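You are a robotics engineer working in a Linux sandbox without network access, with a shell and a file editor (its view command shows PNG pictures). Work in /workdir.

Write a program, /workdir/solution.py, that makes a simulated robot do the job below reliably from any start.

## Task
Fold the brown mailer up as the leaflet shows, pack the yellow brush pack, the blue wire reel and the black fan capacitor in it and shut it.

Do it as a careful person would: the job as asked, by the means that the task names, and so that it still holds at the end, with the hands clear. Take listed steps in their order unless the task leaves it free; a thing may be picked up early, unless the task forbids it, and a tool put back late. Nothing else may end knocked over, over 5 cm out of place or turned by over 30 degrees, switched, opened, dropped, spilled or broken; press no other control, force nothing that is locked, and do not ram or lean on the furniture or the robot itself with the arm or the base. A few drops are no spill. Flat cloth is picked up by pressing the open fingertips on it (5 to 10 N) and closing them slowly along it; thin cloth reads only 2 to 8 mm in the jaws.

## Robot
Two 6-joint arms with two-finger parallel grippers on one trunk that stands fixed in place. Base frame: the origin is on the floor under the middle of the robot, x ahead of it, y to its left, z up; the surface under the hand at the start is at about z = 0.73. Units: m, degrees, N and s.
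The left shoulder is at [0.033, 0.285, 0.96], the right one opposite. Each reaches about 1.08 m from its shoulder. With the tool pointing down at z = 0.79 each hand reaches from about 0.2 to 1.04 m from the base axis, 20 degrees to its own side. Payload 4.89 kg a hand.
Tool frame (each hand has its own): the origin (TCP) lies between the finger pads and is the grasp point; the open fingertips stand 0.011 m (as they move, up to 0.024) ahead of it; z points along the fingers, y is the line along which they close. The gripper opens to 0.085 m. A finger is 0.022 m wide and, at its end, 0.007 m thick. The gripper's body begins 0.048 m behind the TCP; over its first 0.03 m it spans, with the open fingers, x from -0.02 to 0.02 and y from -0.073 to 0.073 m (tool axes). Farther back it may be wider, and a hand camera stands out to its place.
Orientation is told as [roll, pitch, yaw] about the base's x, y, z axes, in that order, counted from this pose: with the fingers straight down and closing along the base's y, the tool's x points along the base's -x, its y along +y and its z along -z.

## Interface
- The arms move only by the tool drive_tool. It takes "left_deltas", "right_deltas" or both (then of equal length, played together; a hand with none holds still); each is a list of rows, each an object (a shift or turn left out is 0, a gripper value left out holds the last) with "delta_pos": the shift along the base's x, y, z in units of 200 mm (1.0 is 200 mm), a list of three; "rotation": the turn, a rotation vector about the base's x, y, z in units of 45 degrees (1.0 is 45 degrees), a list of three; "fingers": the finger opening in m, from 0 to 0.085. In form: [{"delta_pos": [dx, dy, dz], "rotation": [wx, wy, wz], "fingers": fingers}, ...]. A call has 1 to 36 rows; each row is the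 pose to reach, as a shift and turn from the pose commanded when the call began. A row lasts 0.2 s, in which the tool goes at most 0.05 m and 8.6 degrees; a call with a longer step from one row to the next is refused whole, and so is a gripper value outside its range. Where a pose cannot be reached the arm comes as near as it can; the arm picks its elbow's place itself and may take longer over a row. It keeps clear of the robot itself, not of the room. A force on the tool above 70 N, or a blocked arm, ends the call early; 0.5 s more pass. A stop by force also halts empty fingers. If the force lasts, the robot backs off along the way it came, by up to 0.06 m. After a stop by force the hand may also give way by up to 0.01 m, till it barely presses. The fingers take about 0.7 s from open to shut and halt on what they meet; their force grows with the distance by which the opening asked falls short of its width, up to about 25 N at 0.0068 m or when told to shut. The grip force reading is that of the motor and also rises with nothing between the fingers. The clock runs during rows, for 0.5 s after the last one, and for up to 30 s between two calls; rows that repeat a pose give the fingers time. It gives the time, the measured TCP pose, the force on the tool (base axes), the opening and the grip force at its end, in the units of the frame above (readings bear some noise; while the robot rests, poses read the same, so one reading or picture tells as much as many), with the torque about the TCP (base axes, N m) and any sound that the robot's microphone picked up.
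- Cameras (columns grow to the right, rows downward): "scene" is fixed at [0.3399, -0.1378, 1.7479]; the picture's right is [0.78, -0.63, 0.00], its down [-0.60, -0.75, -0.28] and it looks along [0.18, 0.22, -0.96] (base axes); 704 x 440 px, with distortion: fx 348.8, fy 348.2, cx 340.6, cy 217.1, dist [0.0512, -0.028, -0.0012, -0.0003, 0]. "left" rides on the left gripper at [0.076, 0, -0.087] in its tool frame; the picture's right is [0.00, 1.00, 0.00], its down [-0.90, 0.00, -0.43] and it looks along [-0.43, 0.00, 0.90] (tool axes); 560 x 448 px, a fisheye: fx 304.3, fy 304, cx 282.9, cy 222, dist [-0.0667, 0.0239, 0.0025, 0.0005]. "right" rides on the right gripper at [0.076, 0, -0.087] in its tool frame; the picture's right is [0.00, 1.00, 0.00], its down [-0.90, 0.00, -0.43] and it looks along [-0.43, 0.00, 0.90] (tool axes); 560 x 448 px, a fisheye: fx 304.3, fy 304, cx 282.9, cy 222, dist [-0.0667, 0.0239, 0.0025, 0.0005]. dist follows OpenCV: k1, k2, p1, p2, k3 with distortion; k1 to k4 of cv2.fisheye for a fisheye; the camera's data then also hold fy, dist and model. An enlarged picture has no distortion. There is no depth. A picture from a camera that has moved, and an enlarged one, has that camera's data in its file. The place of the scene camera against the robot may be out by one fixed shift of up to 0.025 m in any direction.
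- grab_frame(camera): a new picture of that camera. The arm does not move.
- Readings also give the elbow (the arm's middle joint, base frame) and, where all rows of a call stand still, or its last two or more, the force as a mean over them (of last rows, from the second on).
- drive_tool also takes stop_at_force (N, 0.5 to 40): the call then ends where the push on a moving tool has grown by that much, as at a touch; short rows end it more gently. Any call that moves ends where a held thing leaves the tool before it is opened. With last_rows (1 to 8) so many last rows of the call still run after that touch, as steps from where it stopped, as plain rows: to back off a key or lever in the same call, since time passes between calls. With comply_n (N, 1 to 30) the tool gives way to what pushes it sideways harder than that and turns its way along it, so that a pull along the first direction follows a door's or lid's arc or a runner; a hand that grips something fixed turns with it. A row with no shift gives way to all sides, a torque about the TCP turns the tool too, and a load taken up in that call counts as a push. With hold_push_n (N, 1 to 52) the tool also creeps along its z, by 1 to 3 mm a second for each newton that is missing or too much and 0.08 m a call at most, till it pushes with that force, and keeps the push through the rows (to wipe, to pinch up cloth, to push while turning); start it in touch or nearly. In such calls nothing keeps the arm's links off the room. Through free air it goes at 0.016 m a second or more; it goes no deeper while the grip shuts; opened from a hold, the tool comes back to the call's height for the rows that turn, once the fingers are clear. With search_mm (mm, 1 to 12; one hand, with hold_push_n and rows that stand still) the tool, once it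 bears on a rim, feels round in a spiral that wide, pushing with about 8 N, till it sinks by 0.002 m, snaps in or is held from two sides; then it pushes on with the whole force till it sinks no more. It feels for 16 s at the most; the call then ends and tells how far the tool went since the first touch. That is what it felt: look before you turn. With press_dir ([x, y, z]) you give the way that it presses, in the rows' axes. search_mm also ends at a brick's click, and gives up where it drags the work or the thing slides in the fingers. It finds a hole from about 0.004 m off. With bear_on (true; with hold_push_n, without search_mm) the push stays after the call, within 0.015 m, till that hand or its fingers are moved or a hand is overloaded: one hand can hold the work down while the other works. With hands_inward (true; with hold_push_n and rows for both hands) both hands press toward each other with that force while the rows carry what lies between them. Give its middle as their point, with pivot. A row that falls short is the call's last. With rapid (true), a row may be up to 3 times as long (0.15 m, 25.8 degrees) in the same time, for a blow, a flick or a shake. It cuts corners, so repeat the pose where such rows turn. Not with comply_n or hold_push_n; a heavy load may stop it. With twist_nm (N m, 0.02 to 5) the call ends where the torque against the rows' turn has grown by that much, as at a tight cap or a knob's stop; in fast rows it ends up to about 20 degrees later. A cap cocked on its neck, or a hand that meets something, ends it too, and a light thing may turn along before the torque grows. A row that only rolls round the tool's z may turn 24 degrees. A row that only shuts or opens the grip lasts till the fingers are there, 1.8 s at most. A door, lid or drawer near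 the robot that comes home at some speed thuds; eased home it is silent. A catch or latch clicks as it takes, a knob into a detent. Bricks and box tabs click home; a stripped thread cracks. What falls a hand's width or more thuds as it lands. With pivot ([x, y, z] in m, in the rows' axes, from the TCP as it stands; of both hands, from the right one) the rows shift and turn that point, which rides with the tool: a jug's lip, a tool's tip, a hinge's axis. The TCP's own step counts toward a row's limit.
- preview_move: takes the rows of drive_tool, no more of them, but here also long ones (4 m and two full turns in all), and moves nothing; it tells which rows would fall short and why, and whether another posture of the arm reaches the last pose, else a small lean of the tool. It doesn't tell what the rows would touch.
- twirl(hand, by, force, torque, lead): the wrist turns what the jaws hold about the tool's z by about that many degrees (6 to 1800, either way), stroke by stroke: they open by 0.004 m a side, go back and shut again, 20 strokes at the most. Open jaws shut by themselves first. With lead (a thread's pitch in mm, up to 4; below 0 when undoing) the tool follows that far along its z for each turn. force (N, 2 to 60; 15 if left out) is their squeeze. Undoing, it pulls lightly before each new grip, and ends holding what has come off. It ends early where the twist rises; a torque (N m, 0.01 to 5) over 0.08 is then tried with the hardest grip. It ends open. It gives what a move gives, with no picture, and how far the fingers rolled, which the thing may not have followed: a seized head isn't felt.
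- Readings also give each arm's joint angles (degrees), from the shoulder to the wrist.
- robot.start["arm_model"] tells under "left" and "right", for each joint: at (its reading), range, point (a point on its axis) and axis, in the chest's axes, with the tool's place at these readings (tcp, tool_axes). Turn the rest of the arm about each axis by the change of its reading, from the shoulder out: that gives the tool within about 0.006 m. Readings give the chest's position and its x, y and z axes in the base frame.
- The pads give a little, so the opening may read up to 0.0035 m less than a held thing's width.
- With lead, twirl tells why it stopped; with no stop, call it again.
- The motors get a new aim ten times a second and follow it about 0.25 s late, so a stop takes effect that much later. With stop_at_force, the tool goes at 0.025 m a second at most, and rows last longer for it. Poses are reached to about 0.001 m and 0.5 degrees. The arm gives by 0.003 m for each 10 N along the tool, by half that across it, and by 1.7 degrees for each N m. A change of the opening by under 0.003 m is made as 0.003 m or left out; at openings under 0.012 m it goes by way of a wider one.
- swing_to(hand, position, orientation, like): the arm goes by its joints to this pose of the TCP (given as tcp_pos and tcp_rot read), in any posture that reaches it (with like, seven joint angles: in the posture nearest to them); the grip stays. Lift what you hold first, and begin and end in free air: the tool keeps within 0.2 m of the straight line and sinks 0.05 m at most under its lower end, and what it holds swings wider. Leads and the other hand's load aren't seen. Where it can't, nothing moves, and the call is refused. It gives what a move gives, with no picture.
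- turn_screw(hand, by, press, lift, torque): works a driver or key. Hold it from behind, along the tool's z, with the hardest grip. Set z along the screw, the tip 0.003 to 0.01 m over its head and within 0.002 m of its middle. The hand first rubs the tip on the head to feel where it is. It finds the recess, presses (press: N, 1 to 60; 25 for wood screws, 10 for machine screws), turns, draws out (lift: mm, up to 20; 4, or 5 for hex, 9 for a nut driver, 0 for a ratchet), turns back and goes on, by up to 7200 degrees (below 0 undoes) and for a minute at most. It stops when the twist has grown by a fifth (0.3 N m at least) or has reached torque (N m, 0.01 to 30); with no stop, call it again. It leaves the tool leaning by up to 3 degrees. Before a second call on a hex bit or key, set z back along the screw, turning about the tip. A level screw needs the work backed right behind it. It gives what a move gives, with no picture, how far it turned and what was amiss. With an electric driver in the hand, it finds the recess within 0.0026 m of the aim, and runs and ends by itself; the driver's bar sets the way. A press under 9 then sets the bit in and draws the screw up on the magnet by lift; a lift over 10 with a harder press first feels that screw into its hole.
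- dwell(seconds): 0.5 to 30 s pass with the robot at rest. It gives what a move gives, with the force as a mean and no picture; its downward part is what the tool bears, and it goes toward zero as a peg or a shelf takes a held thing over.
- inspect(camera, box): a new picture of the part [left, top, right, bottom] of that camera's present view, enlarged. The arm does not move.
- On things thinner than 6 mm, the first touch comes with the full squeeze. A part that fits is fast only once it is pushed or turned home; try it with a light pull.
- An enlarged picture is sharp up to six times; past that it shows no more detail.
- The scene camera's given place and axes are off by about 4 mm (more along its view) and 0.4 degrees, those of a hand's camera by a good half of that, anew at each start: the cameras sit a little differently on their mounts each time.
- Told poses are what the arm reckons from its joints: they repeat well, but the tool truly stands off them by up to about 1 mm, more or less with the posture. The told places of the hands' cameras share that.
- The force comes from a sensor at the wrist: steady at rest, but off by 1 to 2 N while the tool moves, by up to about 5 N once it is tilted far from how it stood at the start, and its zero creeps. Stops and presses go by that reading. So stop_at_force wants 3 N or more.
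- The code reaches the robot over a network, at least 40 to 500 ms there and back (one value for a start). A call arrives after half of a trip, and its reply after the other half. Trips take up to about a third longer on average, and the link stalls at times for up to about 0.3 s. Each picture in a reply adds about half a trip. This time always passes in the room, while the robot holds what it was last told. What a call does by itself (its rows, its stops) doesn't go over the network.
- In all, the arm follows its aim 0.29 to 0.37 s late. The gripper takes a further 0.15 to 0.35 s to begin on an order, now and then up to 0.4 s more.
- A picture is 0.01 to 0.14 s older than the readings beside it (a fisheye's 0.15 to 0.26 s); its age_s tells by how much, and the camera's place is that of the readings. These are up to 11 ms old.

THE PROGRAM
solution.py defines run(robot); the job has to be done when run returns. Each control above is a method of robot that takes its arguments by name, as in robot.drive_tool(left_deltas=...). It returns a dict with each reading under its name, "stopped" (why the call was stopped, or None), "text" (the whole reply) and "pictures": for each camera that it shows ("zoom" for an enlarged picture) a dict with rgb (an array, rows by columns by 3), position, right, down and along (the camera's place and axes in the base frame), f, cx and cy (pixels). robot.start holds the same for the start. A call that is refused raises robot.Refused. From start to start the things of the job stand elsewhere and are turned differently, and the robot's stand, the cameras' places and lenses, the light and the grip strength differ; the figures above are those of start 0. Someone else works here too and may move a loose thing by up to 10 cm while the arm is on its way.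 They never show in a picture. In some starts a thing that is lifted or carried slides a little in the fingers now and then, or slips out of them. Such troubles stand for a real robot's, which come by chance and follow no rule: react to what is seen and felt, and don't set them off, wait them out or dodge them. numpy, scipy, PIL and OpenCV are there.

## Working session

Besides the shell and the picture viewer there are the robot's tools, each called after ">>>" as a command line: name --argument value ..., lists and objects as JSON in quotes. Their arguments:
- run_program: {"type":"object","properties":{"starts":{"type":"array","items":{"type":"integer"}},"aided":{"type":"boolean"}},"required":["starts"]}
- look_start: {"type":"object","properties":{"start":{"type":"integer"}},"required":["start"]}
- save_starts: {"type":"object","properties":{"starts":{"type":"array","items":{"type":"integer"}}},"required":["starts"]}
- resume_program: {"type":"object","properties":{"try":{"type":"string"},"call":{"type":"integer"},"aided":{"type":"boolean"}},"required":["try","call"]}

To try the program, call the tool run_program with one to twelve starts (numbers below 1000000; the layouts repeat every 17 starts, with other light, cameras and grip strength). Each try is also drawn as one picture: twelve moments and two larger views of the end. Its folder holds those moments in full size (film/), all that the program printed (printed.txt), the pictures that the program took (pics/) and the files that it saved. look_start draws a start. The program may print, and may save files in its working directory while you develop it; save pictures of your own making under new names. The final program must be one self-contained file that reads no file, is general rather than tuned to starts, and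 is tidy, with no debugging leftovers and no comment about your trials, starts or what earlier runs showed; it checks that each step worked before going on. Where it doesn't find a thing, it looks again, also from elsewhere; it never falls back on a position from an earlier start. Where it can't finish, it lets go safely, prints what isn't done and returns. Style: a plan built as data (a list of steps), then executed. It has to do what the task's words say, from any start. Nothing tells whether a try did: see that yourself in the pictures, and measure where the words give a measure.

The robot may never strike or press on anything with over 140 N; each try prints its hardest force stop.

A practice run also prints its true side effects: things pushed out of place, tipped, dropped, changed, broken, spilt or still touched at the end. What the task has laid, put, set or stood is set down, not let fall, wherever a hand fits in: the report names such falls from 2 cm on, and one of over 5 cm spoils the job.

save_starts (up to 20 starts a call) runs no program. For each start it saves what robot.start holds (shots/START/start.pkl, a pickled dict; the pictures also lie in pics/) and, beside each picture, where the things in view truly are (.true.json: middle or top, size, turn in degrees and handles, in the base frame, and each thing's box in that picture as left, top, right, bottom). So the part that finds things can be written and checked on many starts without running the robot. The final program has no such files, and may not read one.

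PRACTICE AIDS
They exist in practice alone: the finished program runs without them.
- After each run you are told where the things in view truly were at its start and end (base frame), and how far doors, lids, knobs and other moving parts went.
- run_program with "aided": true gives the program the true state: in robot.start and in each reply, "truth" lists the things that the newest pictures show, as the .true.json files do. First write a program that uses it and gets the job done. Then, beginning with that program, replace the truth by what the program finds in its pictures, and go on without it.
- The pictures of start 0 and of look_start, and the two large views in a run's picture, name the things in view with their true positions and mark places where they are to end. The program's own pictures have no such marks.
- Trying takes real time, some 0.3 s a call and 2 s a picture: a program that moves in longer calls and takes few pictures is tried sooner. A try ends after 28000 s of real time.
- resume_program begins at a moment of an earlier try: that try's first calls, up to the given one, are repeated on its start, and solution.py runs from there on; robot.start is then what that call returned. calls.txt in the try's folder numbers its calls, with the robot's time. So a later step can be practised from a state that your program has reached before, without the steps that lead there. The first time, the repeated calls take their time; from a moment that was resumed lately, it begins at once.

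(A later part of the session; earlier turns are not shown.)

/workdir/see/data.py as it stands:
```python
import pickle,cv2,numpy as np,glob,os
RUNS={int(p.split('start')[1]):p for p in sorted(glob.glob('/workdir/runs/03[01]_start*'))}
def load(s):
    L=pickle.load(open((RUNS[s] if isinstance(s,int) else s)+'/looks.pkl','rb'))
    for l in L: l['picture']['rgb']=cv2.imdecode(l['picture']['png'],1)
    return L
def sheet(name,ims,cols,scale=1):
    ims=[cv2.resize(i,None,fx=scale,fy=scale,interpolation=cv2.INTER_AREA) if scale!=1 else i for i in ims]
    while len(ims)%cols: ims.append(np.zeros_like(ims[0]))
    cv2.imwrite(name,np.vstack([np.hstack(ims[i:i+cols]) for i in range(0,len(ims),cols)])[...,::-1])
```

```bash
cd /workdir; sed -n 301,600p src/c_job.py; cat src/d_plan.py src/dev.py ex/v1.py ex/r1.py
```

```text
        for _ in range(3):
            self.work(side, [one_finger((105, 0, 10), 0, w) for w in (30, 30, 24, 24, 18, 18, 12, 12)] + [shut] * 3)
            log(self, 'squeezed ' + where(self, side))
            if 6 < self.arms.opening(side) < 11:
                return
        raise Trouble('the inner wall does not come down')

    def latch_wall(self, side):
        """Eases the grip, and if the tabs do not click in by themselves, presses the wall's top with the palm."""
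        def astride(z, w, lean=-16):
            return tool((100, 0, z), 0, (0, lean), w)

        self.work(side, [astride(10, 14, 0)] * 4 + [astride(16, 14)] * 4)
        for force in 20, 35, 50:
            if 'click' not in self.arms.heard:
                self.arms.grip(side, 0)
                self.arms.press(side, force, 4)
                log(self, f'palm {force} ' + where(self, side))
                self.work(side, [astride(16, 14)] * 5)
        if 'click' in self.arms.heard:
            self.clicked.add(side)
        log(self, 'latched')
        loose = 30 if side in self.clicked else 55
        self.work(side, [astride(16, loose)] * 5 + [astride(105, loose)])

    def way_to_stand_wall(self, side):
        """Pushes the outer wall up against the ears, with the inner wall lying over the box."""
        def upper_finger(at, w):
            return tool(at, 0, (48, 0), w, (0, w / 2, 0))

        def pushing(a, g):
            top = vec(103.3 + 74 * cos(a), 0, 1.5 + 74 * sin(a))
            at = top + 38 * vec(cos(a + g), 0, sin(a + g)) + 3 * vec(sin(a + g), 0, -cos(a + g))
            return upper_finger(at, ramp(a, [55, 75], [20, 58]))

        resting = self.eyes.folds[f'{HAND[side]} outer wall']
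        if self.eyes.folds[f'{HAND[side]} inner wall'] < 18:
            below_end = upper_finger((119 + 154 * cos(resting), 0, 154 * sin(resting) - 28), 20)
            way = [shifted(below_end, (35, -10, 130)), shifted(below_end, (25, 0, 25)), below_end, below_end]
            way += [pushing(a, ramp(a, [45, 90], [15, 40])) for a in span(resting + 14, 90, 7)]
            return way + [pushing(90, g) for g in span(40, 85, 8)]
        way = [one_finger((u, 0, z), 48, 80) for u, z in ((270, 150), (250, 32), (150, 26), (125, 36), (108, 40))]
        return way + [pushing(90, 85)] * 2

    def roll_inner_wall(self, side):
        """Stands the outer wall against the ears and rolls the inner wall down till it clicks."""
        def rolling(g):
            half = (180 - g) / 2
            return one_finger((104.8, 0, 40 - 4 * sin(half)), half, 72 * sin(half) + 9.6 * cos(half))

        def push(poses, step=45.0):
            self.work(side, poses, step=step)
            if not (self.arms.opening(-side) > 6 if gripping else (self.arms.force(-side) - idle)[2] > 3):
                raise Trouble('the box got away from the holding hand')

        way, gripping, idle = self.way_to_stand_wall(side), -side in self.clicked, self.arms.force(-side)
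        self.work(side, way[:1])
        if gripping:
            self.grip_wall(-side)
        else:
            self.hold_back_wall(side)
        self.arms.heard = ''
        push(way[1:-6], 18)
        push(way[-6:], 18)
        log(self, 'pushed')
        rest = self.arms.force(side)
        for first, last in (90, 120), (120, 150):
            push([rolling(g) for g in [*span(first, last, 6), last]])
            log(self, 'rolled')
            if (self.arms.force(side) - rest)[2] > 18:
                self.work(side, [rolling(g) for g in span(last, 90, 10)])
                raise Trouble('the inner wall jams')
        self.squeeze_wall(side)
        self.latch_wall(side)
        if gripping:
            self.arms.grip(-side, 30)
        self.assist(side, [shifted(self.here(-side, side), (0, -12, 90)), tool((-230, -40, 220))])
        if side in self.clicked:
            self.press_wall_top(side)

    def check_tabs(self, side):
        if side not in self.clicked:
            raise Trouble('the tabs did not click into their slots')
        self.eyes.lock([f'{HAND[side]} {panel}' for panel in ('front ear', 'back ear', 'outer wall', 'inner wall')])
        if len(self.clicked) == 2:
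            self.eyes.lock(['front wall', 'back wall'])

    def slide_box(self, side, goal):
        """Takes the box by a side wall and slides it to another frame."""
        self.grip_wall(side)
        self.arms.play({side: [goal.place(self.here(side, RIGHT))] * 2}, step=12, swing=2)
        self.eyes.frame = goal
        self.arms.grip(side, 30)

    def slide_back(self):
        x = self.frame.origin[0]
        self.slide_box(LEFT, self.frame.moved(max(0.0, np.clip(x + 40, *CLOSING_RANGE) - x), turned=FACING - self.frame.yaw))

    # Packing ---------------------------------------------------------------------------------

    @staticmethod
    def holding(item, u, v, z, w):
        """The hand round an item whose foot is at u, v, z; it leans away from the open lid."""
        return tool((u, v + 1, z + 4.5), 0, (0, -12), item.width)._replace(w=w)

    def room(self, item, grasp):
        """How far the hand stays from the box when it takes an item."""
        pose = grasp.place(self.holding(item, 0, 0, 0, 0))
        points = self.frame.from_base(pose.p + HAND_CORNERS @ pose.R.T)
        return min(np.linalg.norm(points - np.clip(points, low, high), axis=1).min() for low, high in BOX_BOUNDS)

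    def grasp_frame(self, item):
        """Of the ways to take an item, one that keeps the hand off the box and the wrist easy."""
        def merit(grasp):
            twist = abs(grasp.yaw - FACING)
            return min(self.room(item, grasp), 25) - 0.08 * twist - 100 * (twist > 150)

        spot = self.eyes.spots[item]
        turns = FACING + np.arange(0, 360, 30) if item.round else spot.yaw + vec(0, 180)
        return max((Frame(*spot.origin, nearest_turn(yaw)) for yaw in turns), key=merit)

    def seek(self, item, views):
        """Finds an item in these views, or else from other places."""
        elsewhere = [(pose, shift) for shift in ((0, 0), (60, 180), (60, -180)) for pose in SURVEY]
        while not self.eyes.find_item(item, views):
            if not elsewhere:
                raise Trouble(f'the {item.name} is not to be seen')
            views = self.view_from(*elsewhere.pop(0))

    def hover(self, item):
        """Brings a hand over an item for a close look; gives that hand and the frame to take it in."""
        for _ in range(6):
            grasp = self.grasp_frame(item)
            side = RIGHT if self.frame.from_base(grasp.origin)[0] > 0 else LEFT
            if self.room(item, grasp) < 6:
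                self.slide_box(-side, self.frame.moved(dy=50 * side))
                self.look({})
                self.seek(item, self.views)
                continue
            above = grasp.place(self.holding(item, 0, 0, 100, 0))
            rise = max(0.0, self.arms.aim[side].p[2] - above.p[2] - 60)
            self.arms.play({side: [shifted(above, rise * UP)] + [above] * 3, -side: self.placed([ASIDE], -side)})
            self.seek(item, [self.eyes.view(HAND[side])])
            closer = self.grasp_frame(item)
            changes = closer.origin - grasp.origin, self.arms.aim[side].p - above.p, closer.yaw - grasp.yaw
            if max(map(np.linalg.norm, changes)) < 32:
                return side, closer
        raise Trouble(f'the place of the {item.name} is unclear')

    def pick(self, item):
        """Takes an item off the table; gives the hand that holds it."""
        side, grasp = self.hover(item)
        wide = min(85.0, item.width + 30)
        self.arms.play({side: [grasp.place(self.holding(item, 0, 0, z, wide)) for z in [100] * 3 + [item.height + 4] * 3]})
        if self.arms.lower(side, item.height + 4) > 4:
            raise Trouble(f'the fingers came down on the {item.name}')
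        if abs(self.arms.grip(side, 0) - item.width) > 5:
            raise Trouble(f'the {item.name} is not in the fingers')
        log(self, 'gripped ' + where(self, side))
        return side

    def pack(self, item):
        """Sets an item on the floor of the box."""
        if self.is_packed(item):
            return
        side = self.pick(item)
        u, v = item.set_down
        self.arms.carrying = True
        lifted = shifted(self.here(side, RIGHT), 100 * UP)
        wide_of_lid = side * max(290.0, abs(lifted.p[0]))
        way = [lifted, shifted(lifted, (wide_of_lid - lifted.p[0], 0, 0)), self.holding(item, wide_of_lid, -10, 100, 0)]
        way += [self.holding(item, u, v, 100, 0)] + [self.holding(item, u, v, 30, 0)] * 3
        self.arms.play({side: self.placed(way, RIGHT)}, step=30)
        if abs(self.arms.opening(side) - item.width) > 8:
            raise Trouble(f'the {item.name} slipped out of the fingers')
        left = self.arms.lower(side, 29)
        log(self, f'set down {left:.1f} ' + where(self, side))
        self.arms.carrying = False
        self.arms.grip(side, item.width + 8)
        self.arms.play({side: self.placed([self.holding(item, u, v, 32, item.width + 8)], RIGHT)}, step=15)
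        if item.push and left < 12:
            self.push_aside(item, side)
        self.work(side, [shifted(self.here(side), (0, -15, 110))], step=25)

    def push_aside(self, item, side):
        """Makes room for the next item with the shut fingers."""
        def beside(pushed, z):
            u, v = item.set_down
            pose = tool((u + np.sign(item.push) * (pushed - item.width / 2 - 14.5), v, z), 0, (0, -12))
            return self.frame.place(pose)

        far = abs(item.push)
        self.arms.play({side: [beside(0, 38)] * 4 + [beside(-4, 38)] + [beside(-4, 27)] * 2})
        if self.arms.lower(side, 19.5) < 4:
            way = [beside(pushed, 7.5) for pushed in [*span(0, far, 6), far]]
            self.arms.play({side: way + [beside(far - 4, 9), beside(far - 4, 38)]}, step=15)

    def is_packed(self, item):
        self.seek(item, self.views)
        outline = self.frame.from_base(self.eyes.spots[item].to_base(outline_of(item)))
        return np.all(np.abs(outline[:, :2]) < (105, 72))

    def check_packed(self, item):
        if not self.is_packed(item):
            raise Trouble(f'the {item.name} is not in the box')

    # The lid ---------------------------------------------------------------------------------

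    def hold_side_wall(self, side):
        """One fingertip on the top of this side's wall, clear of where the lid comes down."""
        on_top = tool((101.5, -6, 76), 0, (42, 0), 85, (0, 42.5, 0))
        self.work(side, [shifted(on_top, (50, -25, 80)), shifted(on_top, (5, 0, 15))] + [shifted(on_top, 4 * UP)] * 3)
        self.arms.bear_down(side, 36, 4)

    def leave_side_wall(self, side):
        self.work(side, [shifted(self.here(side), by) for by in ((0, 0, 14), (20, 0, 30), (60, -25, 80))])

    def fold_wing(self, side):
        def behind(a):
            along, out = vec(cos(a), -sin(a), 0), vec(sin(a), cos(a), 0)
            lid_gives = ramp(a, [-30, 0, 40, 90, 130, 160], [0, 0, -12, -4, 10, 17])
            lean = ramp(a, [0, 45, 90, 130, 160], [55, 55, 45, 30, 15]), ramp(a, [0, 45, 90, 130, 160], [12, 0, -15, -32, -38])
            return touching(vec(92.2, 64 + lid_gives, 142) + 51 * along + 1.5 * out, out, 0, lean)

        self.work(side, [shifted(behind(-25), (70, -90, 60))])
        self.hold_side_wall(-side)
        self.work(side, [shifted(behind(-25), (40, 0, 0))] + [behind(a) for a in span(-25, 152, 10)])
        log(self, 'wing over')
        self.arms.wait(SET_TIME)
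        self.work(side, [behind(a) for a in span(152, 75, 12)] + [shifted(behind(75), (50, -40, 30))])
        self.leave_side_wall(-side)

    def nearer_side(self):
        return LEFT if self.frame.origin[1] > 0 else RIGHT

    def fold_tuck(self):
        def pinching(a, w=0.0, out=0.0):
            hinge = vec(0, ramp(a, [0, 60], [64, 94]), ramp(a, [0, 30, 60], [198.5, 198, 195.5]))
            return tool(hinge + (34 + out) * vec(0, -sin(a), cos(a)), 90, (0, -a), w)

        side = self.nearer_side()
        self.work(side, [tool((150, -20, 350), 70, (15, 0), 70)])
        self.hold_side_wall(-side)
        self.work(side, [pinching(0, 70, 60), pinching(0, 70)] + [pinching(0, w) for w in (50, 30, 10, 0, 0, 0)])
        self.work(side, [pinching(a) for a in span(0, 80, 7)])
        log(self, 'tuck over')
        self.work(side, [pinching(a) for a in span(80, 44, 8)] + [pinching(44, 50)] * 4 + [pinching(44, 50, 60)])
        self.leave_side_wall(-side)

    def shut_lid(self):
        """Carries lid and tuck down between the fingers till the tuck is in, then presses it home."""
        def on_lid(a, r, face=1.5):
            return vec(0, 64, 74.6) + r * vec(0, -cos(a), sin(a)) + face * vec(0, sin(a), cos(a))

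        def on_tuck(a, t, r):
            return on_lid(a, 124.3, 0) + r * vec(0, -cos(a - t), sin(a - t)) + 1.5 * vec(0, sin(a - t), cos(a - t))

        def pushing(t):
            w = ramp(t, [55, 80], [80, 56])
            return tool(on_tuck(ramp(t, [45, 70, 90], [upright, 80, 78]), t, 44), 90, (0, 18), w, (0, w / 2, 0))

        def cradling(a):
            t = ramp(a, [55, 78], [112, 90])
            back, front = on_lid(a, ramp(t, [90, 110], [97, 82.3])), on_tuck(a, t, ramp(t, [90, 110], [44, 40]))
            lean = np.degrees(np.arctan2(front[2] - back[2], back[1] - front[1]))
            return tool((back + front) / 2, 90, (0, lean), np.linalg.norm(back - front))

        def pressing(a, w=85.0, lean=12.0):
            return tool(on_lid(a, 82.3), 90, (0, lean), w, (0, -w / 2, 0))

        side = self.nearer_side()
        upright = 180 - self.eyes.folds['back wall'] - self.eyes.folds['lid']
        self.work(side, [shifted(pushing(35), (70, -50, 80))])
        self.hold_side_wall(-side)
        self.work(side, [shifted(pushing(35), 30 * UP)] + [pushing(t) for t in [*span(35, 90, 5), 90]])
        self.work(side, [cradling(a) for a in [*span(78, 50, 4), 50, 50, *span(47, 24, 3)]])
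        log(self, 'entered')
        entered = cradling(24)
        lean = np.degrees(np.arcsin(-entered.R[1, 2]))
        self.work(side, [pressing(24, ramp(k, [0, 1], [entered.w, 85]), ramp(k, [0, 1], [lean, 12])) for k in span(0, 1, 0.125)])
        self.work(side, [pressing(a) for a in span(24, -1, 3)])
        log(self, 'down')
        self.arms.wait(SET_TIME + 3)
        self.work(side, [shifted(pressing(0), z * UP) for z in (5, 10, 20, 40, 100)])
        self.leave_side_wall(-side)


# ---------------------------------------------------------------------------------------------
# The plan: each step, the angles that its panels have to rest at afterwards, and a further check
# ---------------------------------------------------------------------------------------------

Step = namedtuple('Step', 'title action arguments folds check', defaults=((), {}, None))
Rest = namedtuple('Rest', 'usual least')


def sided(title, action, order, folds, check=None):
    return [Step(title.format(HAND[side]), action, (side,),
                 {f'{HAND[side]} {panel}': rest for panel, rest in folds.items()}, check) for side in order]


PLAN = [
    Step('find the blank', Job.find_blank),
    Step('survey the table', Job.survey),
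    Step("slide the blank to the table's edge", Job.bring_to_edge),
    Step('raise the back wall', Job.raise_back_wall, folds={'back wall': Rest(76, 58)}),
    Step('raise the front wall', Job.raise_front_wall, folds={'front wall': Rest(86, 66)}),
    *sided('turn in the {} ears', Job.turn_ears, (RIGHT, LEFT), {'front ear': Rest(90, 72), 'back ear': Rest(90, 72)}),
    *sided('raise the {} outer wall', Job.raise_outer_wall, (LEFT, RIGHT), {'outer wall': Rest(41, 26)}),
    *sided('roll down the {} inner wall', Job.roll_inner_wall, (RIGHT, LEFT),
           {'outer wall': Rest(90, 80), 'inner wall': Rest(90, 78)}, Job.check_tabs),
    Step("slide the box back from the table's edge", Job.slide_back),
    *[Step(f'pack the {item.name}', Job.pack, (item,), check=Job.check_packed) for item in ITEMS],
    *sided('fold the {} wing', Job.fold_wing, (RIGHT, LEFT), {'wing': Rest(89, 78)}),
    Step('fold the tuck', Job.fold_tuck, folds={'tuck': Rest(49, 30)}),
    Step('shut the lid', Job.shut_lid, folds={'lid': Rest(90, 84), 'tuck': Rest(90, 75)}),
]


def verify(job, step):
    job.look({crease: rest.usual for crease, rest in step.folds.items()})
    log(job, step.title.upper())
    for crease, rest in step.folds.items():
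        if job.eyes.folds[crease] < rest.least:
            raise Trouble(f'the {crease} rests at {job.eyes.folds[crease]:.0f} degrees')
    if step.check:
        step.check(job, *step.arguments)


def carry_out(job, step, attempts=4):
    """Does a step, and again if it has not worked; gives whether it has in the end."""
    def goes_well(action, *arguments):
        try:
            action(job, *arguments)
            return True
        except (Trouble, job.arms.robot.Refused) as trouble:
            print(f'{step.title}: {trouble}')
            log(job, 'TROUBLE')
            return False

    for _ in range(attempts):
        ran = goes_well(step.action, *step.arguments)
        if not ran:
            goes_well(Job.let_go)
        if goes_well(verify, step) and (ran or step.folds):
            return True
    return False


def run(robot):
    job = Job(robot)
    log(job, 'job')
    for number, step in enumerate(PLAN):
        if not carry_out(job, step):
            print('Not done: ' + '; '.join(step.title for step in PLAN[number:]))
            return
    print('Done.')

np.set_printoptions(precision=1, suppress=True, linewidth=200)
SH={'front wall':'F','back wall':'B','lid':'lid','tuck':'tuck','left front ear':'lfe','right front ear':'rfe','left back ear':'lbe','right back ear':'rbe','left outer wall':'lo','left wall top':'lt','left inner wall':'li','right outer wall':'ro','right wall top':'rt','right inner wall':'ri','left wing':'lw','right wing':'rw'}
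TRUE_NAME={n:'brown mailer '+n.replace('wing','lid wing').replace('tuck','tuck flap') for n in PANELS}
DEV={'last':{},'heard':0,'looks':[],'truth':[]}
_print=print
def print(*a,**k):
    if 'Mock' in globals(): return _print(*a)
    with open('log.txt','a') as f: _print(*a,file=f)
    if isinstance(a[0],str) and re.match(r'Done|Not done|[a-z][^#]*: ',a[0]): _print(*a)
class Tap:
    """keeps the newest truth and all texts"""
    def __init__(s,r): s.r=r; s.start=r.start; s.Refused=r.Refused; s.text=''; s.truth={}; s.ever={}; s.n=0; s.clock=0; s.prev=None
    def __getattr__(s,k):
        f=getattr(s.r,k)
        def g(**a):
            o=f(**a)
            if 'limit at' in str(o.get('stopped')): print('   HARD',o['text'].replace('\n',' | '),'\n   BEFORE',getattr(s,'lasttext','').replace('\n',' | '))
            s.lasttext=o['text']; s.text+=o['text']+'\n'; s.n+=1; s.clock=o.get('clock',s.clock)
            if k!='grab_frame' or s.prev!='grab_frame': s.truth={}
            s.prev=k
            s.truth.update({t['name']:t for t in o.get('truth') or []}); s.ever.update(s.truth)
            if k=='grab_frame' and type(s.r).__name__!='Mock':
                p=dict(o['pictures'][a['camera']]); p['png']=cv2.imencode('.png',p.pop('rgb'))[1]
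                DEV['looks'].append({'camera':a['camera'],'picture':p,'truth':o.get('truth'),'call':s.n,'clock':s.clock,'tcp':{}})
            return o
        return g
def errors(E,t):
    m=t.get('brown mailer'); e={}
    if m: e['x'],e['y']=E.frame.origin[:2]-1000*np.array(m['centre'][:2]); e['yaw']=(E.frame.yaw-m['yaw']+180)%360-180
    for c in CREASES:
        if TRUE_NAME[c] in t:
            v=t[TRUE_NAME[c]]['now']
            if 'inner' in c:
                k=TRUE_NAME[c].replace('inner wall','wall top')
                if k not in t: continue
                v=(v+t[k]['now'])/2
            e[SH[c]]=E.folds[c]-v
    return e
def log(job,tag='',*more):
    if isinstance(job,Eyes):
        if tag=='item':
            it,found=more; t=getattr(job.robot,'truth',{}).get(it.name) or getattr(job.robot,'ever',{}).get(it.name); s=''
            if t and found: s=f"err {(job.spots[it].origin-1000*np.array(t['centre']))[:2]} {0 if it.round else (job.spots[it].yaw-t['yaw']+90)%180-90:.0f}"
            print(f"      ~{it.colour} {s}",' '.join(f'{a:.2f}@{f.origin[0]:.0f},{f.origin[1]:.0f}' for a,f in found),flush=True)
            if DEV['looks']: DEV['looks'][-1].setdefault('items',[]).append(it.name)
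        else: DEV['seen']=' '.join(f'{x:.2f}' if isinstance(x,float) else str(x) for x in more)
        return
    arms=job.arms
    if tag=='job':
        arms.robot=job.eyes.robot=Tap(arms.robot); return
    tap=arms.robot; t=tap.truth; m=t.get('brown mailer',{})
    now={v:round(t[TRUE_NAME[k]]['now']) for k,v in SH.items() if TRUE_NAME[k] in t}
    s=' '.join(f'{k}={v}' for k,v in now.items() if abs(v-DEV['last'].get(k,0))>1); DEV['last'].update({k:v for k,v in now.items() if abs(v-DEV['last'].get(k,0))>1})
    F=' '.join(f"{'LR'[h>0]}{np.round(job.frame.R.T@arms.force(h)).astype(int)}" for h in HAND if np.linalg.norm(arms.force(h))>2.5).replace('  ',' ').replace('[ ','[')
    e=[f"{'LR'[h>0]}err{job.frame.R.T@(arms.pose(h).p-arms.aim[h].p)}" for h in HAND if np.linalg.norm(arms.pose(h).p-arms.aim[h].p)>2+0.5*np.linalg.norm(arms.force(h))]
    pos=f"{' '.join(str(int(round(x*1000))) for x in m['centre'][:2])} {m.get('yaw'):.0f}" if m else ''
    it=''
    if tag.startswith(('PACK','SHUT')) and m:
        f=Frame(m['centre'][0]*1000,m['centre'][1]*1000,729.4,m['yaw']); it='; '.join(f"{i.name.split()[-1]} {f.from_base(1000*np.array(t[i.name]['centre'])).round()} {t[i.name]['yaw']-m['yaw']:.0f} t{t[i.name]['tilt']}" for i in ITEMS if i.name in t)
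    print(f"{arms.reply['clock']:.0f} #{tap.n} {tag}: {s} | {pos} {F} {it}",*e,flush=True)
    if 'seen' in DEV:
        print('      ~',DEV.pop('seen'),' '.join(f'{k}{v:+.1f}' for k,v in errors(job.eyes,t).items() if abs(v)>(1.4 if k in ('x','y','yaw') else 3.5)) if t else f"{job.frame.origin[:2]} {job.frame.yaw:.1f} "+' '.join(f'{SH[c]}{v:.0f}' for c,v in job.eyes.folds.items() if abs(v)>2))
        if DEV['looks']: DEV['looks'][-1]['state']=state_of(job)
    extra={l.strip()[:150] for l in tap.text.replace('clock:','\nclock:').split('\n') if l.strip() and not l.startswith(('left_','right_','clock','chest','right joints','left joints','picture','taken','stops so far','left:','right:'))}
    extra={re.sub(r'; the commanded.*','',x) for x in extra}
    if extra: print('    !',' / '.join(extra)[:400])
    tap.text=''
    if type(tap.r).__name__=='Mock': print('      ',tap.r.report()); tap.r.snap(); tap.r.marks.append((tag,len(tap.r.poses)))
    if tag.isupper() and DEV['looks']:
        import pickle; DEV['looks'][-1]['tag']=tag
        pickle.dump(DEV['looks'],open('looks.pkl','wb'))
def where(J,h):
    p=J.arms.pose(h); return f'tip{J.frame.from_base(fingertips(p))} w{p.w:.1f}'
def state_of(job):
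    E=job.eyes; fr=lambda f:(*f.origin,f.yaw)
    return dict(frame=fr(E.frame),folds=dict(E.folds),spots={i.name:fr(f) for i,f in E.spots.items()},clicked=set(job.clicked),**{k:__import__('copy').copy(getattr(E,k,None)) for k in('locked','mounts','card','edge_x','edge_slope','edge_yaw')})
def restore(robot,run,call):
    import pickle; L=[l for l in pickle.load(open(f'/workdir/runs/{run}/looks.pkl','rb')) if 'state' in l and l['call']<=call]; s=dict(L[-1]['state'])
    job=Job(robot); log(job,'job'); E=job.eyes; job.clicked=s.pop('clicked'); E.frame=Frame(*s.pop('frame')); sp=s.pop('spots'); E.spots={i:Frame(*sp[i.name]) for i in ITEMS if i.name in sp}
    vars(E).update(s); return job
def go_on(job,first,last=None):
    T=[s.title for s in PLAN]; a=[i for i,t in enumerate(T) if t.startswith(first)][0]; b=[i for i,t in enumerate(T) if t.startswith(last)][0] if last else len(T)
    for step in PLAN[a:b+1]:
        if not carry_out(job,step,DEV.get('attempts',4)): print('Not done: '+step.title); return False
    print('Done.'); return True
DEV['attempts']=3
_co=carry_out
def carry_out(job,step): return _co(job,step,3)
def run(robot):
    DEV['attempts']=2
    job=restore(robot,'035_start109',142); go_on(job,'roll down the right','roll down the left')
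```

```bash
cd /workdir; ls runs | tail -30; grep -n -A60 "SLIDE THE BOX" runs/039_start120/log.txt | cut -c1-260 | head -70
```

```text
032_start103
032_start104
032_start105
033_start105
034_start105
035_start106
035_start107
035_start108
035_start109
036_start109
037_start110
037_start111
037_start112
037_start113
037_start114
037_start115
037_start116
037_start117
038_start117
039_start118
039_start119
039_start120
039_start121
039_start122
039_start123
039_start124
039_start125
039_start126
039_start127
039_start134
62:431 #196 SLIDE THE BOX BACK FROM THE TABLE'S EDGE: lt=91 | 626 -5 -90  
63-      ~ 0.72 0 y-1.7 tuck-5.1 lw-4.0 rw-4.7
64-      ~yellow  
65-      ~yellow err [-1.9 -1.2] 0 0.55@641,-341 0.83@642,-347
66-      ~yellow err [-3.1  0.1] -1 0.81@641,-346
67-445 #204 gripped tip[339.   17.7   4.5] w40.1:  | 626 -5 -90  
68-454 #206 set down 2.0 tip[-26.1   9.4   7.5] w40.1:  | 626 -5 -90 R[1 0 5] 
69-469 #215 PACK THE YELLOW BRUSH PACK:  | 626 -5 -90 L[-1 0 -2] pack [-57.   9.  12.] 181 t0; reel [268. 193.   9.] 160 t0; capacitor [-382.  122.    9.] 206 t0
70-      ~ 0.72 0 tuck-5.1 lw-4.0 rw-4.7
71-      ~yellow err [ 5.5 -5.5] -1 0.79@640,46 0.59@635,50
72-      ~blue err [-5.  0.] 0 0.83@814,-273
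73-      ~blue err [-1.4  1.4] 0 0.92@818,-272
74-481 #220 gripped tip[266.5 195.8   4.4] w51.1:  | 626 -5 -90  
75-489 #222 set down 1.7 tip[ 27.8 -15.4   7.1] w51.1:  | 626 -5 -90 R[1 -1 5] 
76-504 #231 PACK THE BLUE WIRE REEL:  | 626 -5 -90 L[-2 1 -2] pack [-57.   9.  12.] 181 t0; reel [ 53. -16.  12.] 164 t0; capacitor [-382.  122.    9.] 206 t0
77-      ~ 0.69 0 y-1.5 tuck-5.1 lw-4.0 rw-4.7
78-      ~blue err [-0.7 -2.1] 0 0.84@609,-60
79-      ~black  
80-      ~black err [-145.8 -428.5] 48 0.57@602,-52
81-511 #237 PACK THE BLACK FAN CAPACITOR:  | 626 -5 -90 L[-1 0 -2] pack [-57.   9.  12.] 181 t0; reel [ 53. -16.  12.] 164 t0; capacitor [-382.  122.    9.] 206 t0
82-      ~ 0.70 0 y-2.4 tuck-5.1 lw-4.0 rw-4.7
83-      ~black  
84-      ~black err [-145.9 -428.4] 52 0.56@602,-51
85-533 #249 wing over: lid=0 lt=95 li=86 rw=158 | 626 -5 -90 L[-1 0 28] R[2 -1 1] 
86-546 #255 FOLD THE RIGHT WING: lid=3 rw=93 | 625 -4 -90 L[-1 0 -2] 
87-      ~ 0.76 0 y-2.0 tuck-5.1 lw-4.0 rw+7.0
88-563 #262 wing over: lid=1 lt=93 ri=89 lw=161 | 625 -4 -89 R[3 0 34] 
89-576 #268 FOLD THE LEFT WING: lid=3 lw=94 | 625 -4 -90  
90-      ~ 0.78 0 tuck-5.1 lw+5.4 rw+4.5
91-596 #278 tuck over: B=86 lid=-6 tuck=90 | 626 -4 -90 L[-1 0 28] R[-1 -1 8] 
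92-604 #283 FOLD THE TUCK: lid=-1 tuck=45 | 625 -3 -89 L[-1 1 -2] 
93-      ~ 0.78 0 tuck+7.8 lw+3.5 rw+3.8
94-626 #293 entered: lid=64 tuck=108 | 625 -3 -89 L[-1 0 28] R[0 -2 3] 
95-632 #295 down: lid=90 tuck=89 | 625 -3 -89 L[-1 0 28] R[1 0 3] 
96-648 #301 SHUT THE LID:  | 624 -1 -89  pack [-57.  10.  12.] 181 t0; reel [ 53. -15.  12.] 164 t0; capacitor [-376.  131.    9.] 205 t0
97-      ~ 0.83 0 lid-6.0 lw+3.7 rw+3.8
98-Done.
```

```bash
cd /workdir; head -12 runs/039_start120/log.txt | cut -c1-260; cat see/ev.py; cat see/e6.py; ls see
```

```text
7 #6 FIND THE BLANK:  | 683 57 -81  
      ~ 0.99 0 x-4.3
17 #12 table [np.float64(728.9331302606881), np.float64(729.0331679827784)]:  | 683 57 -81 L[0 -1 5] R[0 0 6] 
      ~yellow err [-1.9  0.4] 0 0.84@642,-346 0.57@641,-342
      ~blue err [-4.9  1.1] 0 0.56@818,-273 0.87@814,-272
      ~black err [ 0.6 -0.4] -0 0.57@749,377
37 #24 SURVEY THE TABLE:  | 683 57 -81  
      ~ 0.99 0 
54 #34 dragged [-54.6 -55.7  -8.8]:  | 636 3 -88 L[-2 1 -2] 
      ~ 0.99 0 
68 #43 dragged [-7.5 -1.8 -1.6]:  | 629 0 -90  
      ~ 0.99 0 
import sys,time; sys.path.insert(0,'/workdir/see')
from data import *
for f in ('a_motion','b_model','b_sight','c_job','d_plan'): exec(compile(open(f'/workdir/src/{f}.py').read(),f,'exec'))
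def log(E,tag,*m):
    if tag=='blank': E.agreement=m[0]
    if tag=='follow': E.agreement,E.attempts=m
    if tag=='item': E.found=m[1]
np.set_printoptions(precision=1,suppress=True,linewidth=200)
SH={'front wall':'F','back wall':'B','lid':'lid','tuck':'tuck','left front ear':'lfe','right front ear':'rfe','left back ear':'lbe','right back ear':'rbe','left outer wall':'lo','left inner wall':'li','right outer wall':'ro','right inner wall':'ri','left wing':'lw','right wing':'rw'}
TN={n:'brown mailer '+n.replace('wing','lid wing').replace('tuck','tuck flap') for n in PANELS}
class Play:
    def __init__(s,L): s.L=L; s.i=0
    def grab_frame(s,camera):
        l=s.L[s.i]; return {'pictures':{camera:l['picture']},**l['tcp']}
def views_of(E,L,idx):
    out=[]
    for i in idx: E.robot.i=i; out.append(E.view(L[i]['camera']))
    return out
def truth_of(L,idx):
    t={}
    for i in idx: t.update({x['name']:x for x in L[i]['truth'] or []})
    return t
def errors(E,t):
    m=t.get('brown mailer'); e={}
    if m: e['x'],e['y']=E.frame.origin[:2]-1000*np.array(m['centre'][:2]); e['yaw']=E.frame.yaw-m['yaw']
    for c in CREASES:
        if TN[c] in t:
            v=t[TN[c]]['now']
            if 'inner' in c:
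                k=TN[c].replace('inner wall','wall top')
                if k not in t: continue
                v=(v+t[k]['now'])/2
            e[SH[c]]=E.folds[c]-v
    return e
def draw(view,mailer,rgb,crop=(0,320,60,500),z=2):
    im=cv2.resize(rgb,None,fx=z,fy=z,interpolation=cv2.INTER_CUBIC); b=find_borders(view,mailer,3)
    P=view.pixels(mailer.place(RIM_PANEL,RIM_POINT)); vis=mailer.hit(view.eye,view.rays(view.pixels(mailer.place(RIM_PANEL,RIM_POINT-2*RIM_OUT))))==RIM_PANEL
    for p in P[vis]: cv2.circle(im,tuple(np.int32(((p+.5)*z-.5)*16)),12,(0,0,255),-1,cv2.LINE_AA,4)
    for p in b.found: cv2.circle(im,tuple(np.int32(((p+.5)*z-.5)*16)),14,(0,255,0),-1,cv2.LINE_AA,4)
    return im[crop[0]*z:crop[1]*z,crop[2]*z:crop[3]*z]
def begin(s):
    L=load(s); E=Eyes(Play(L)); ok=E.find_blank(views_of(E,L,[0,1])); e0=errors(E,truth_of(L,[0,1]))
    V=views_of(E,L,range(4,10)); E.frame=Frame(*E.frame.origin[:2],729.3,E.frame.yaw); E.a0=E.agreement; ok=(ok,E.find_blank(V)); return L,E,V,ok,e0
def set_state(E,s):
    s=dict(s); s.pop('clicked'); E.frame=Frame(*s.pop('frame')); sp=s.pop('spots'); E.spots={i:Frame(*sp[i.name]) for i in ITEMS if i.name in sp}; vars(E).update(s); E.folds=dict(E.folds)
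def run_of(p):
    L=load(glob.glob(f'/workdir/runs/{p}*')[0]); return L,Eyes(Play(L)),[i for i,l in enumerate(L) if 'state' in l]
from ev import *
XE=[392,556,344,400,352,496,436,464,412,496,460,552,388,512,512,348,508]
for s in range(17):
    L,E,V,ok,e0=begin(s); t=truth_of(L,range(0,10)); t0=time.time(); E.find_edge(V); print(s,'edge %.0f %.3f (%.0f)'%(E.edge_x-XE[s],E.edge_slope,E.support),end=' | ')
    for it in ITEMS:
        E.find_item(it,V); c=1000*np.array(t[it.name]['centre']); f=E.spots.get(it)
        good=[a for a,fr in E.found if np.linalg.norm((fr.origin-c)[:2])<12]; bad=[round(a,2) for a,fr in E.found if np.linalg.norm((fr.origin-c)[:2])>=12]
        print(it.colour,f and (f.origin-c)[:2],f and not it.round and round((f.yaw-t[it.name]['yaw']+90)%180-90),len(good),'%.2f'%max(good+[0]),bad or '',end=' | ')
    print('%.1fs'%(time.time()-t0))
data.py
e1.py
e10.py
e11.py
e12.py
e13.py
e2.py
e3.py
e4.py
e5.py
e6.py
e7.py
e8.py
e9.py
ev.py
up.py
```

```bash
cd /workdir; cut -c1-330 runs/039_start123/log.txt
```

```text
8 #6 FIND THE BLANK:  | 530 81 -90  
      ~ 0.98 0 x-5.3 y+2.3
19 #12 table [np.float64(729.0331679827784), np.float64(727.8333188707944)]:  | 530 81 -90 L[-1 -1 5] R[1 -2 5] 
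      ~yellow err [-1.7  1.7] -2 0.56@508,-261 0.71@507,-266 0.54@507,-262
      ~blue err [-5.   1.6] 0 0.58@602,-212 0.87@599,-213 0.65@601,-212 0.55@601,-212
      ~black err [-1.5  0.1] -0 0.74@588,395 0.56@587,393 0.62@591,388 0.64@589,390
42 #24 SURVEY THE TABLE:  | 530 81 -90  
      ~ 0.97 0 x-2.1
58 #32 dragged [-98.  -36.1  -0.3]:  | 451 49 -89  
      ~ 0.97 0 x-1.9
73 #40 dragged [-19.2  -3.8  -1.4]:  | 430 44 -90  
      ~ 0.93 0 x-1.7
76 #43 SLIDE THE BLANK TO THE TABLE'S EDGE:  | 430 44 -90  
      ~ 0.94 0 x-1.7
86 #45 seesaw: F=-5 | 425 44 -90 L[2 -2 3] 
103 #52 creased: F=1 B=22 | 427 45 -90 L[-1 0 23] 
119 #60 back wall over: lid=17 lbe=-2 | 427 45 -90 L[-1 -1 22] 
133 #65 RAISE THE BACK WALL: lid=6 | 427 45 -90  
      ~ 0.95 0 x-2.3
149 #70 front wall over: F=145 B=77 lfe=-22 rfe=-22 | 427 45 -90 L[0 0 33] R[0 -8 11] 
160 #71 held: lfe=-27 rfe=-27 | 427 45 -90 L[0 -1 32] R[0 -7 9] 
169 #76 RAISE THE FRONT WALL: F=87 lfe=-13 rfe=-13 | 426 45 -90  
      ~ 0.88 0 x-1.7
184 #80 back ear over: F=83 B=74 rbe=152 | 426 45 -90 L[-1 0 28] 
200 #83 front ear over: rfe=156 rbe=89 | 426 45 -90 L[-1 0 28] 
212 #88 TURN IN THE RIGHT EARS: rfe=92 | 426 45 -90  
      ~ 0.88 0 x-1.6 rbe+3.8 rw-4.5
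229 #94 back ear over: lbe=152 | 426 45 -90 R[1 0 24] 
245 #97 front ear over: lfe=157 lbe=89 | 426 45 -90 R[1 -1 25] 
257 #102 TURN IN THE LEFT EARS: lfe=92 | 426 45 -90  
      ~ 0.85 0 x-2.1 rbe+3.9 rw-4.5
267 #105 tilted tip[ 40.  -42.4  81.1] w2.6: F=90 B=68 | 429 45 -90 L[-2 -1 3] 
280 #112 outer wall up: lbe=91 lo=90 lt=8 li=7 | 425 45 -90 L[-3 -1 1] R[1 0 12] 
288 #117 RAISE THE LEFT OUTER WALL: F=88 lbe=89 lo=42 lt=1 li=1 | 425 46 -90  
      ~ 0.89 0 x-2.2 y-1.7 rfe+3.6 rw-4.4
298 #120 tilted tip[-39.8 -42.8  81.1] w2.6: F=90 B=66 | 428 45 -90  
309 #126 outer wall up: rbe=91 ro=90 rt=7 ri=6 | 424 46 -89 L[-1 -2 16] 
318 #131 RAISE THE RIGHT OUTER WALL: F=88 rt=1 ri=1 | 423 45 -89  
      ~ 0.88 0 x-2.0 rw-4.4
334 #139 back wall held 24 0.8: B=86 | 424 45 -89 L[0 -4 12] 
341 #141 pushed: rt=69 ri=12 | 423 46 -90 L[0 -4 11] R[0 0 3] 
343 #142 rolled: rt=99 | 423 46 -90 L[0 -4 11] R[0 0 3] 
346 #143 rolled: ri=48 | 423 46 -90 L[1 -4 11] R[-2 -1 4] 
352 #145 squeezed tip[98.9  0.5 10.3] w9.6: rfe=90 lo=40 rt=81 ri=100 | 425 46 -90 L[2 -3 9] R[-7 2 0] 
    ! heard: click, click
355 #146 latched: ri=98 | 425 46 -90 L[1 -4 9] 
368 #152 seated tip[97.2 -9.8 75.2] w0.0: B=90 rt=92 ri=87 | 426 46 -90 R[0 -6 26] 
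372 #156 ROLL DOWN THE RIGHT INNER WALL:  | 426 46 -90  
      ~ 0.81 0 x-2.6 lw-4.0 rfe+7.7 rw-4.4
391 #161 pushed: lbe=91 lo=90 lt=24 li=10 ri=89 lw=143 | 425 43 -90 L[-9 -2 10] R[6 0 1] 
393 #162 rolled: lt=53 lw=157 | 425 43 -90 L[-8 -2 6] R[8 0 0] 
396 #163 rolled: lfe=96 lt=77 lw=87 | 425 42 -90 L[-8 1 6] R[8 0 0] 
401 #165 squeezed tip[-94.2   1.7  19.5] w48.5: lfe=90 lt=98 li=64 | 425 48 -90 L[17 0 16] R[-9 0 1] 
404 #166 squeezed tip[-94.6   1.5  19.5] w48.5:  | 425 48 -90 L[16 0 13] R[-10 -1  1] 
407 #167 squeezed tip[-94.5   1.4  19.3] w48.8:  | 425 48 -90 L[16 0 12] R[-11  0  1] 
roll down the left inner wall: the inner wall does not come down
407 #167 TROUBLE:  | 425 48 -90 L[16 0 12] R[-11  0  1] 
421 #174 ROLL DOWN THE LEFT INNER WALL: lid=-8 lt=68 li=40 lw=89 | 427 49 -97  
      ~ 0.80 0 x-1.5 tuck-5.4 rw-4.4
roll down the left inner wall: the left outer wall rests at 63 degrees
421 #174 TROUBLE:  | 427 49 -97  
437 #178 pushed: lbe=89 lo=87 lt=59 li=36 lw=87 | 427 48 -97 L[-3 -2 2] 
439 #179 rolled: lo=89 lt=78 li=44 | 427 48 -97 L[-2 -1 1] 
441 #180 rolled: lt=93 li=54 lw=89 | 427 49 -97  
447 #182 squeezed tip[-100.7    0.2   11.5] w9.2: lt=71 li=109 | 427 48 -97 L[-1 1 5] 
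454 #186 palm 20 tip[-100.4    0.5   15.2] w9.2: lt=81 li=100 | 427 48 -97 L[-3 -1 18] 
    ! heard: click, click
456 #187 latched: li=98 | 427 49 -97  
469 #194 seated tip[-98.2  -9.7  75.7] w0.0: lt=93 li=87 lw=87 | 427 49 -97 L[1 -6 26] 
473 #198 ROLL DOWN THE LEFT INNER WALL: rt=90 | 427 49 -97  
      ~ 0.80 0 x-2.1 y-2.1 tuck-5.3 rw-4.4
489 #205 SLIDE THE BOX BACK FROM THE TABLE'S EDGE: lid=14 lt=90 lw=82 | 511 43 -94  
      ~ 0.78 0 x-2.6 tuck-5.4 rw-4.4
      ~yellow err [-3.5  5.3] -1 0.53@505,-263
      ~yellow err [-2.   0.4] -1 0.83@507,-268
501 #210 gripped tip[308.8  20.3   4.5] w39.9:  | 511 43 -94  
515 #215 set down 4.6 tip[-26.2   8.9  10.1] w39.9: li=90 | 511 43 -94  
    ! stopped in row 10 (right hand): the force on the tool changed by as much as was asked / stopped in row 2 (right hand): the force on the tool changed by as much as was asked
530 #224 PACK THE YELLOW BRUSH PACK:  | 511 43 -94  pack [-60.   6.  12.] 181 t0; reel [251. 111.   9.] -42 t0; capacitor [-357.   54.    9.] 200 t0
      ~ 0.76 0 x-2.0 tuck-4.9 rw-4.4
      ~yellow err [ 3.5 -7.5] 0 0.79@524,95 0.56@526,113
      ~blue err [-3.5  2.4] 0 0.58@600,-213 0.91@601,-213
      ~blue err [-1.7  2.8] 0 0.91@602,-212
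543 #229 gripped tip[248.  111.    3.9] w50.2:  | 511 43 -94  
552 #232 set down 2.0 tip[ 27.3 -16.    7.1] w50.2:  | 511 43 -94 R[0 -1 5] 
    ! stopped in row 10 (right hand): the force on the tool changed by as much as was asked
569 #241 PACK THE BLUE WIRE REEL:  | 511 43 -94  pack [-59.   6.  12.] 181 t0; reel [ 53. -19.  12.] -76 t0; capacitor [-357.   54.    9.] 200 t0
      ~ 0.76 0 tuck-4.9 rw-4.4
      ~blue err [-1.2 -1. ] 0 0.84@487,-10 0.64@485,-8
      ~black err [-3.1 -3.8] 2 0.62@587,391
      ~black err [2.2 0.1] 1 0.89@592,395
582 #246 gripped tip[-358.2   58.1    5.1] w38.0:  | 511 43 -94 L[1 -1 3] 
594 #251 set down 18.4 tip[ 3.1 22.2 23.9] w38.0: lw=87 | 535 -2 -108  
    ! stopped in row 6 (left hand): the force on the tool changed by as much as was asked / stopped in row 3 (left hand): the force on the tool changed by as much as was asked
602 #257 PACK THE BLACK FAN CAPACITOR:  | 535 -2 -108  pack [-61.   2.  12.] 183 t0; reel [ 53. -20.  12.] 284 t0; capacitor [-23. -15.  20.] 183 t28
      ~ 0.71 1 x-1.5 y-1.6 tuck-4.9 rw-4.4
      ~black err [3.1 0. ] -0 0.82@531,24
623 #265 wing over: lid=36 tuck=2 lbe=91 lt=94 li=85 lw=89 rw=7 | 528 0 -112 L[-10 -3 31] R[11 -8 11] 
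636 #271 FOLD THE RIGHT WING: F=90 lid=18 lw=87 | 529 0 -111  
      ~ 0.65 2 x-1.5 y-1.9 tuck-5.6 rw-5.4
fold the right wing: the right wing rests at 1 degrees
636 #271 TROUBLE:  | 529 0 -111  
658 #279 wing over: lid=6 rt=94 rw=166 | 529 0 -111 L[-2 -3 34] R[-1 -3 0] 
672 #285 FOLD THE RIGHT WING: lid=14 ri=86 rw=98 | 529 1 -111  
      ~ 0.71 0 x-1.5 y-2.3 tuck-5.6 lw-5.4 rw+4.8
691 #292 wing over: lid=8 lw=171 | 530 1 -111 L[-1 -3 0] R[0 -2 34] 
705 #298 FOLD THE LEFT WING: lid=14 lw=102 | 530 -1 -111  
      ~ 0.72 0 x-2.5 y-1.7 tuck-5.6 rw+5.7
724 #306 tuck over: B=88 lid=34 tuck=-106 | 530 -1 -111 L[-2 -2 33] R[-6 -5 14] 
734 #311 FOLD THE TUCK: lid=19 tuck=-55 | 529 -1 -111  
      ~ 0.74 0 x-1.8 tuck+47.7 rw+3.7
fold the tuck: the tuck rests at -7 degrees
734 #311 TROUBLE:  | 529 -1 -111  
757 #321 tuck over: tuck=-110 | 530 0 -111 L[-1 -6 37] R[-6 -3 15] 
    ! stopped in row 10 (right hand): the held thing left the tool
765 #326 FOLD THE TUCK: tuck=-59 | 530 0 -111  
      ~ 0.74 0 x-2.2 y-2.0 tuck+53.8 rw+4.9
fold the tuck: the tuck rests at -5 degrees
765 #326 TROUBLE:  | 530 0 -111  
787 #336 tuck over: lid=17 tuck=-111 | 530 0 -111 L[-1 -4 34] R[-8 -3 12] 
    ! stopped in row 10 (right hand): the held thing left the tool
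796 #341 FOLD THE TUCK: lid=20 tuck=-61 | 530 1 -111  
      ~ 0.75 0 x-2.2 y-2.0 tuck+54.7 rw+3.8
fold the tuck: the tuck rests at -6 degrees
796 #341 TROUBLE:  | 530 1 -111  
Not done: fold the tuck; shut the lid
```

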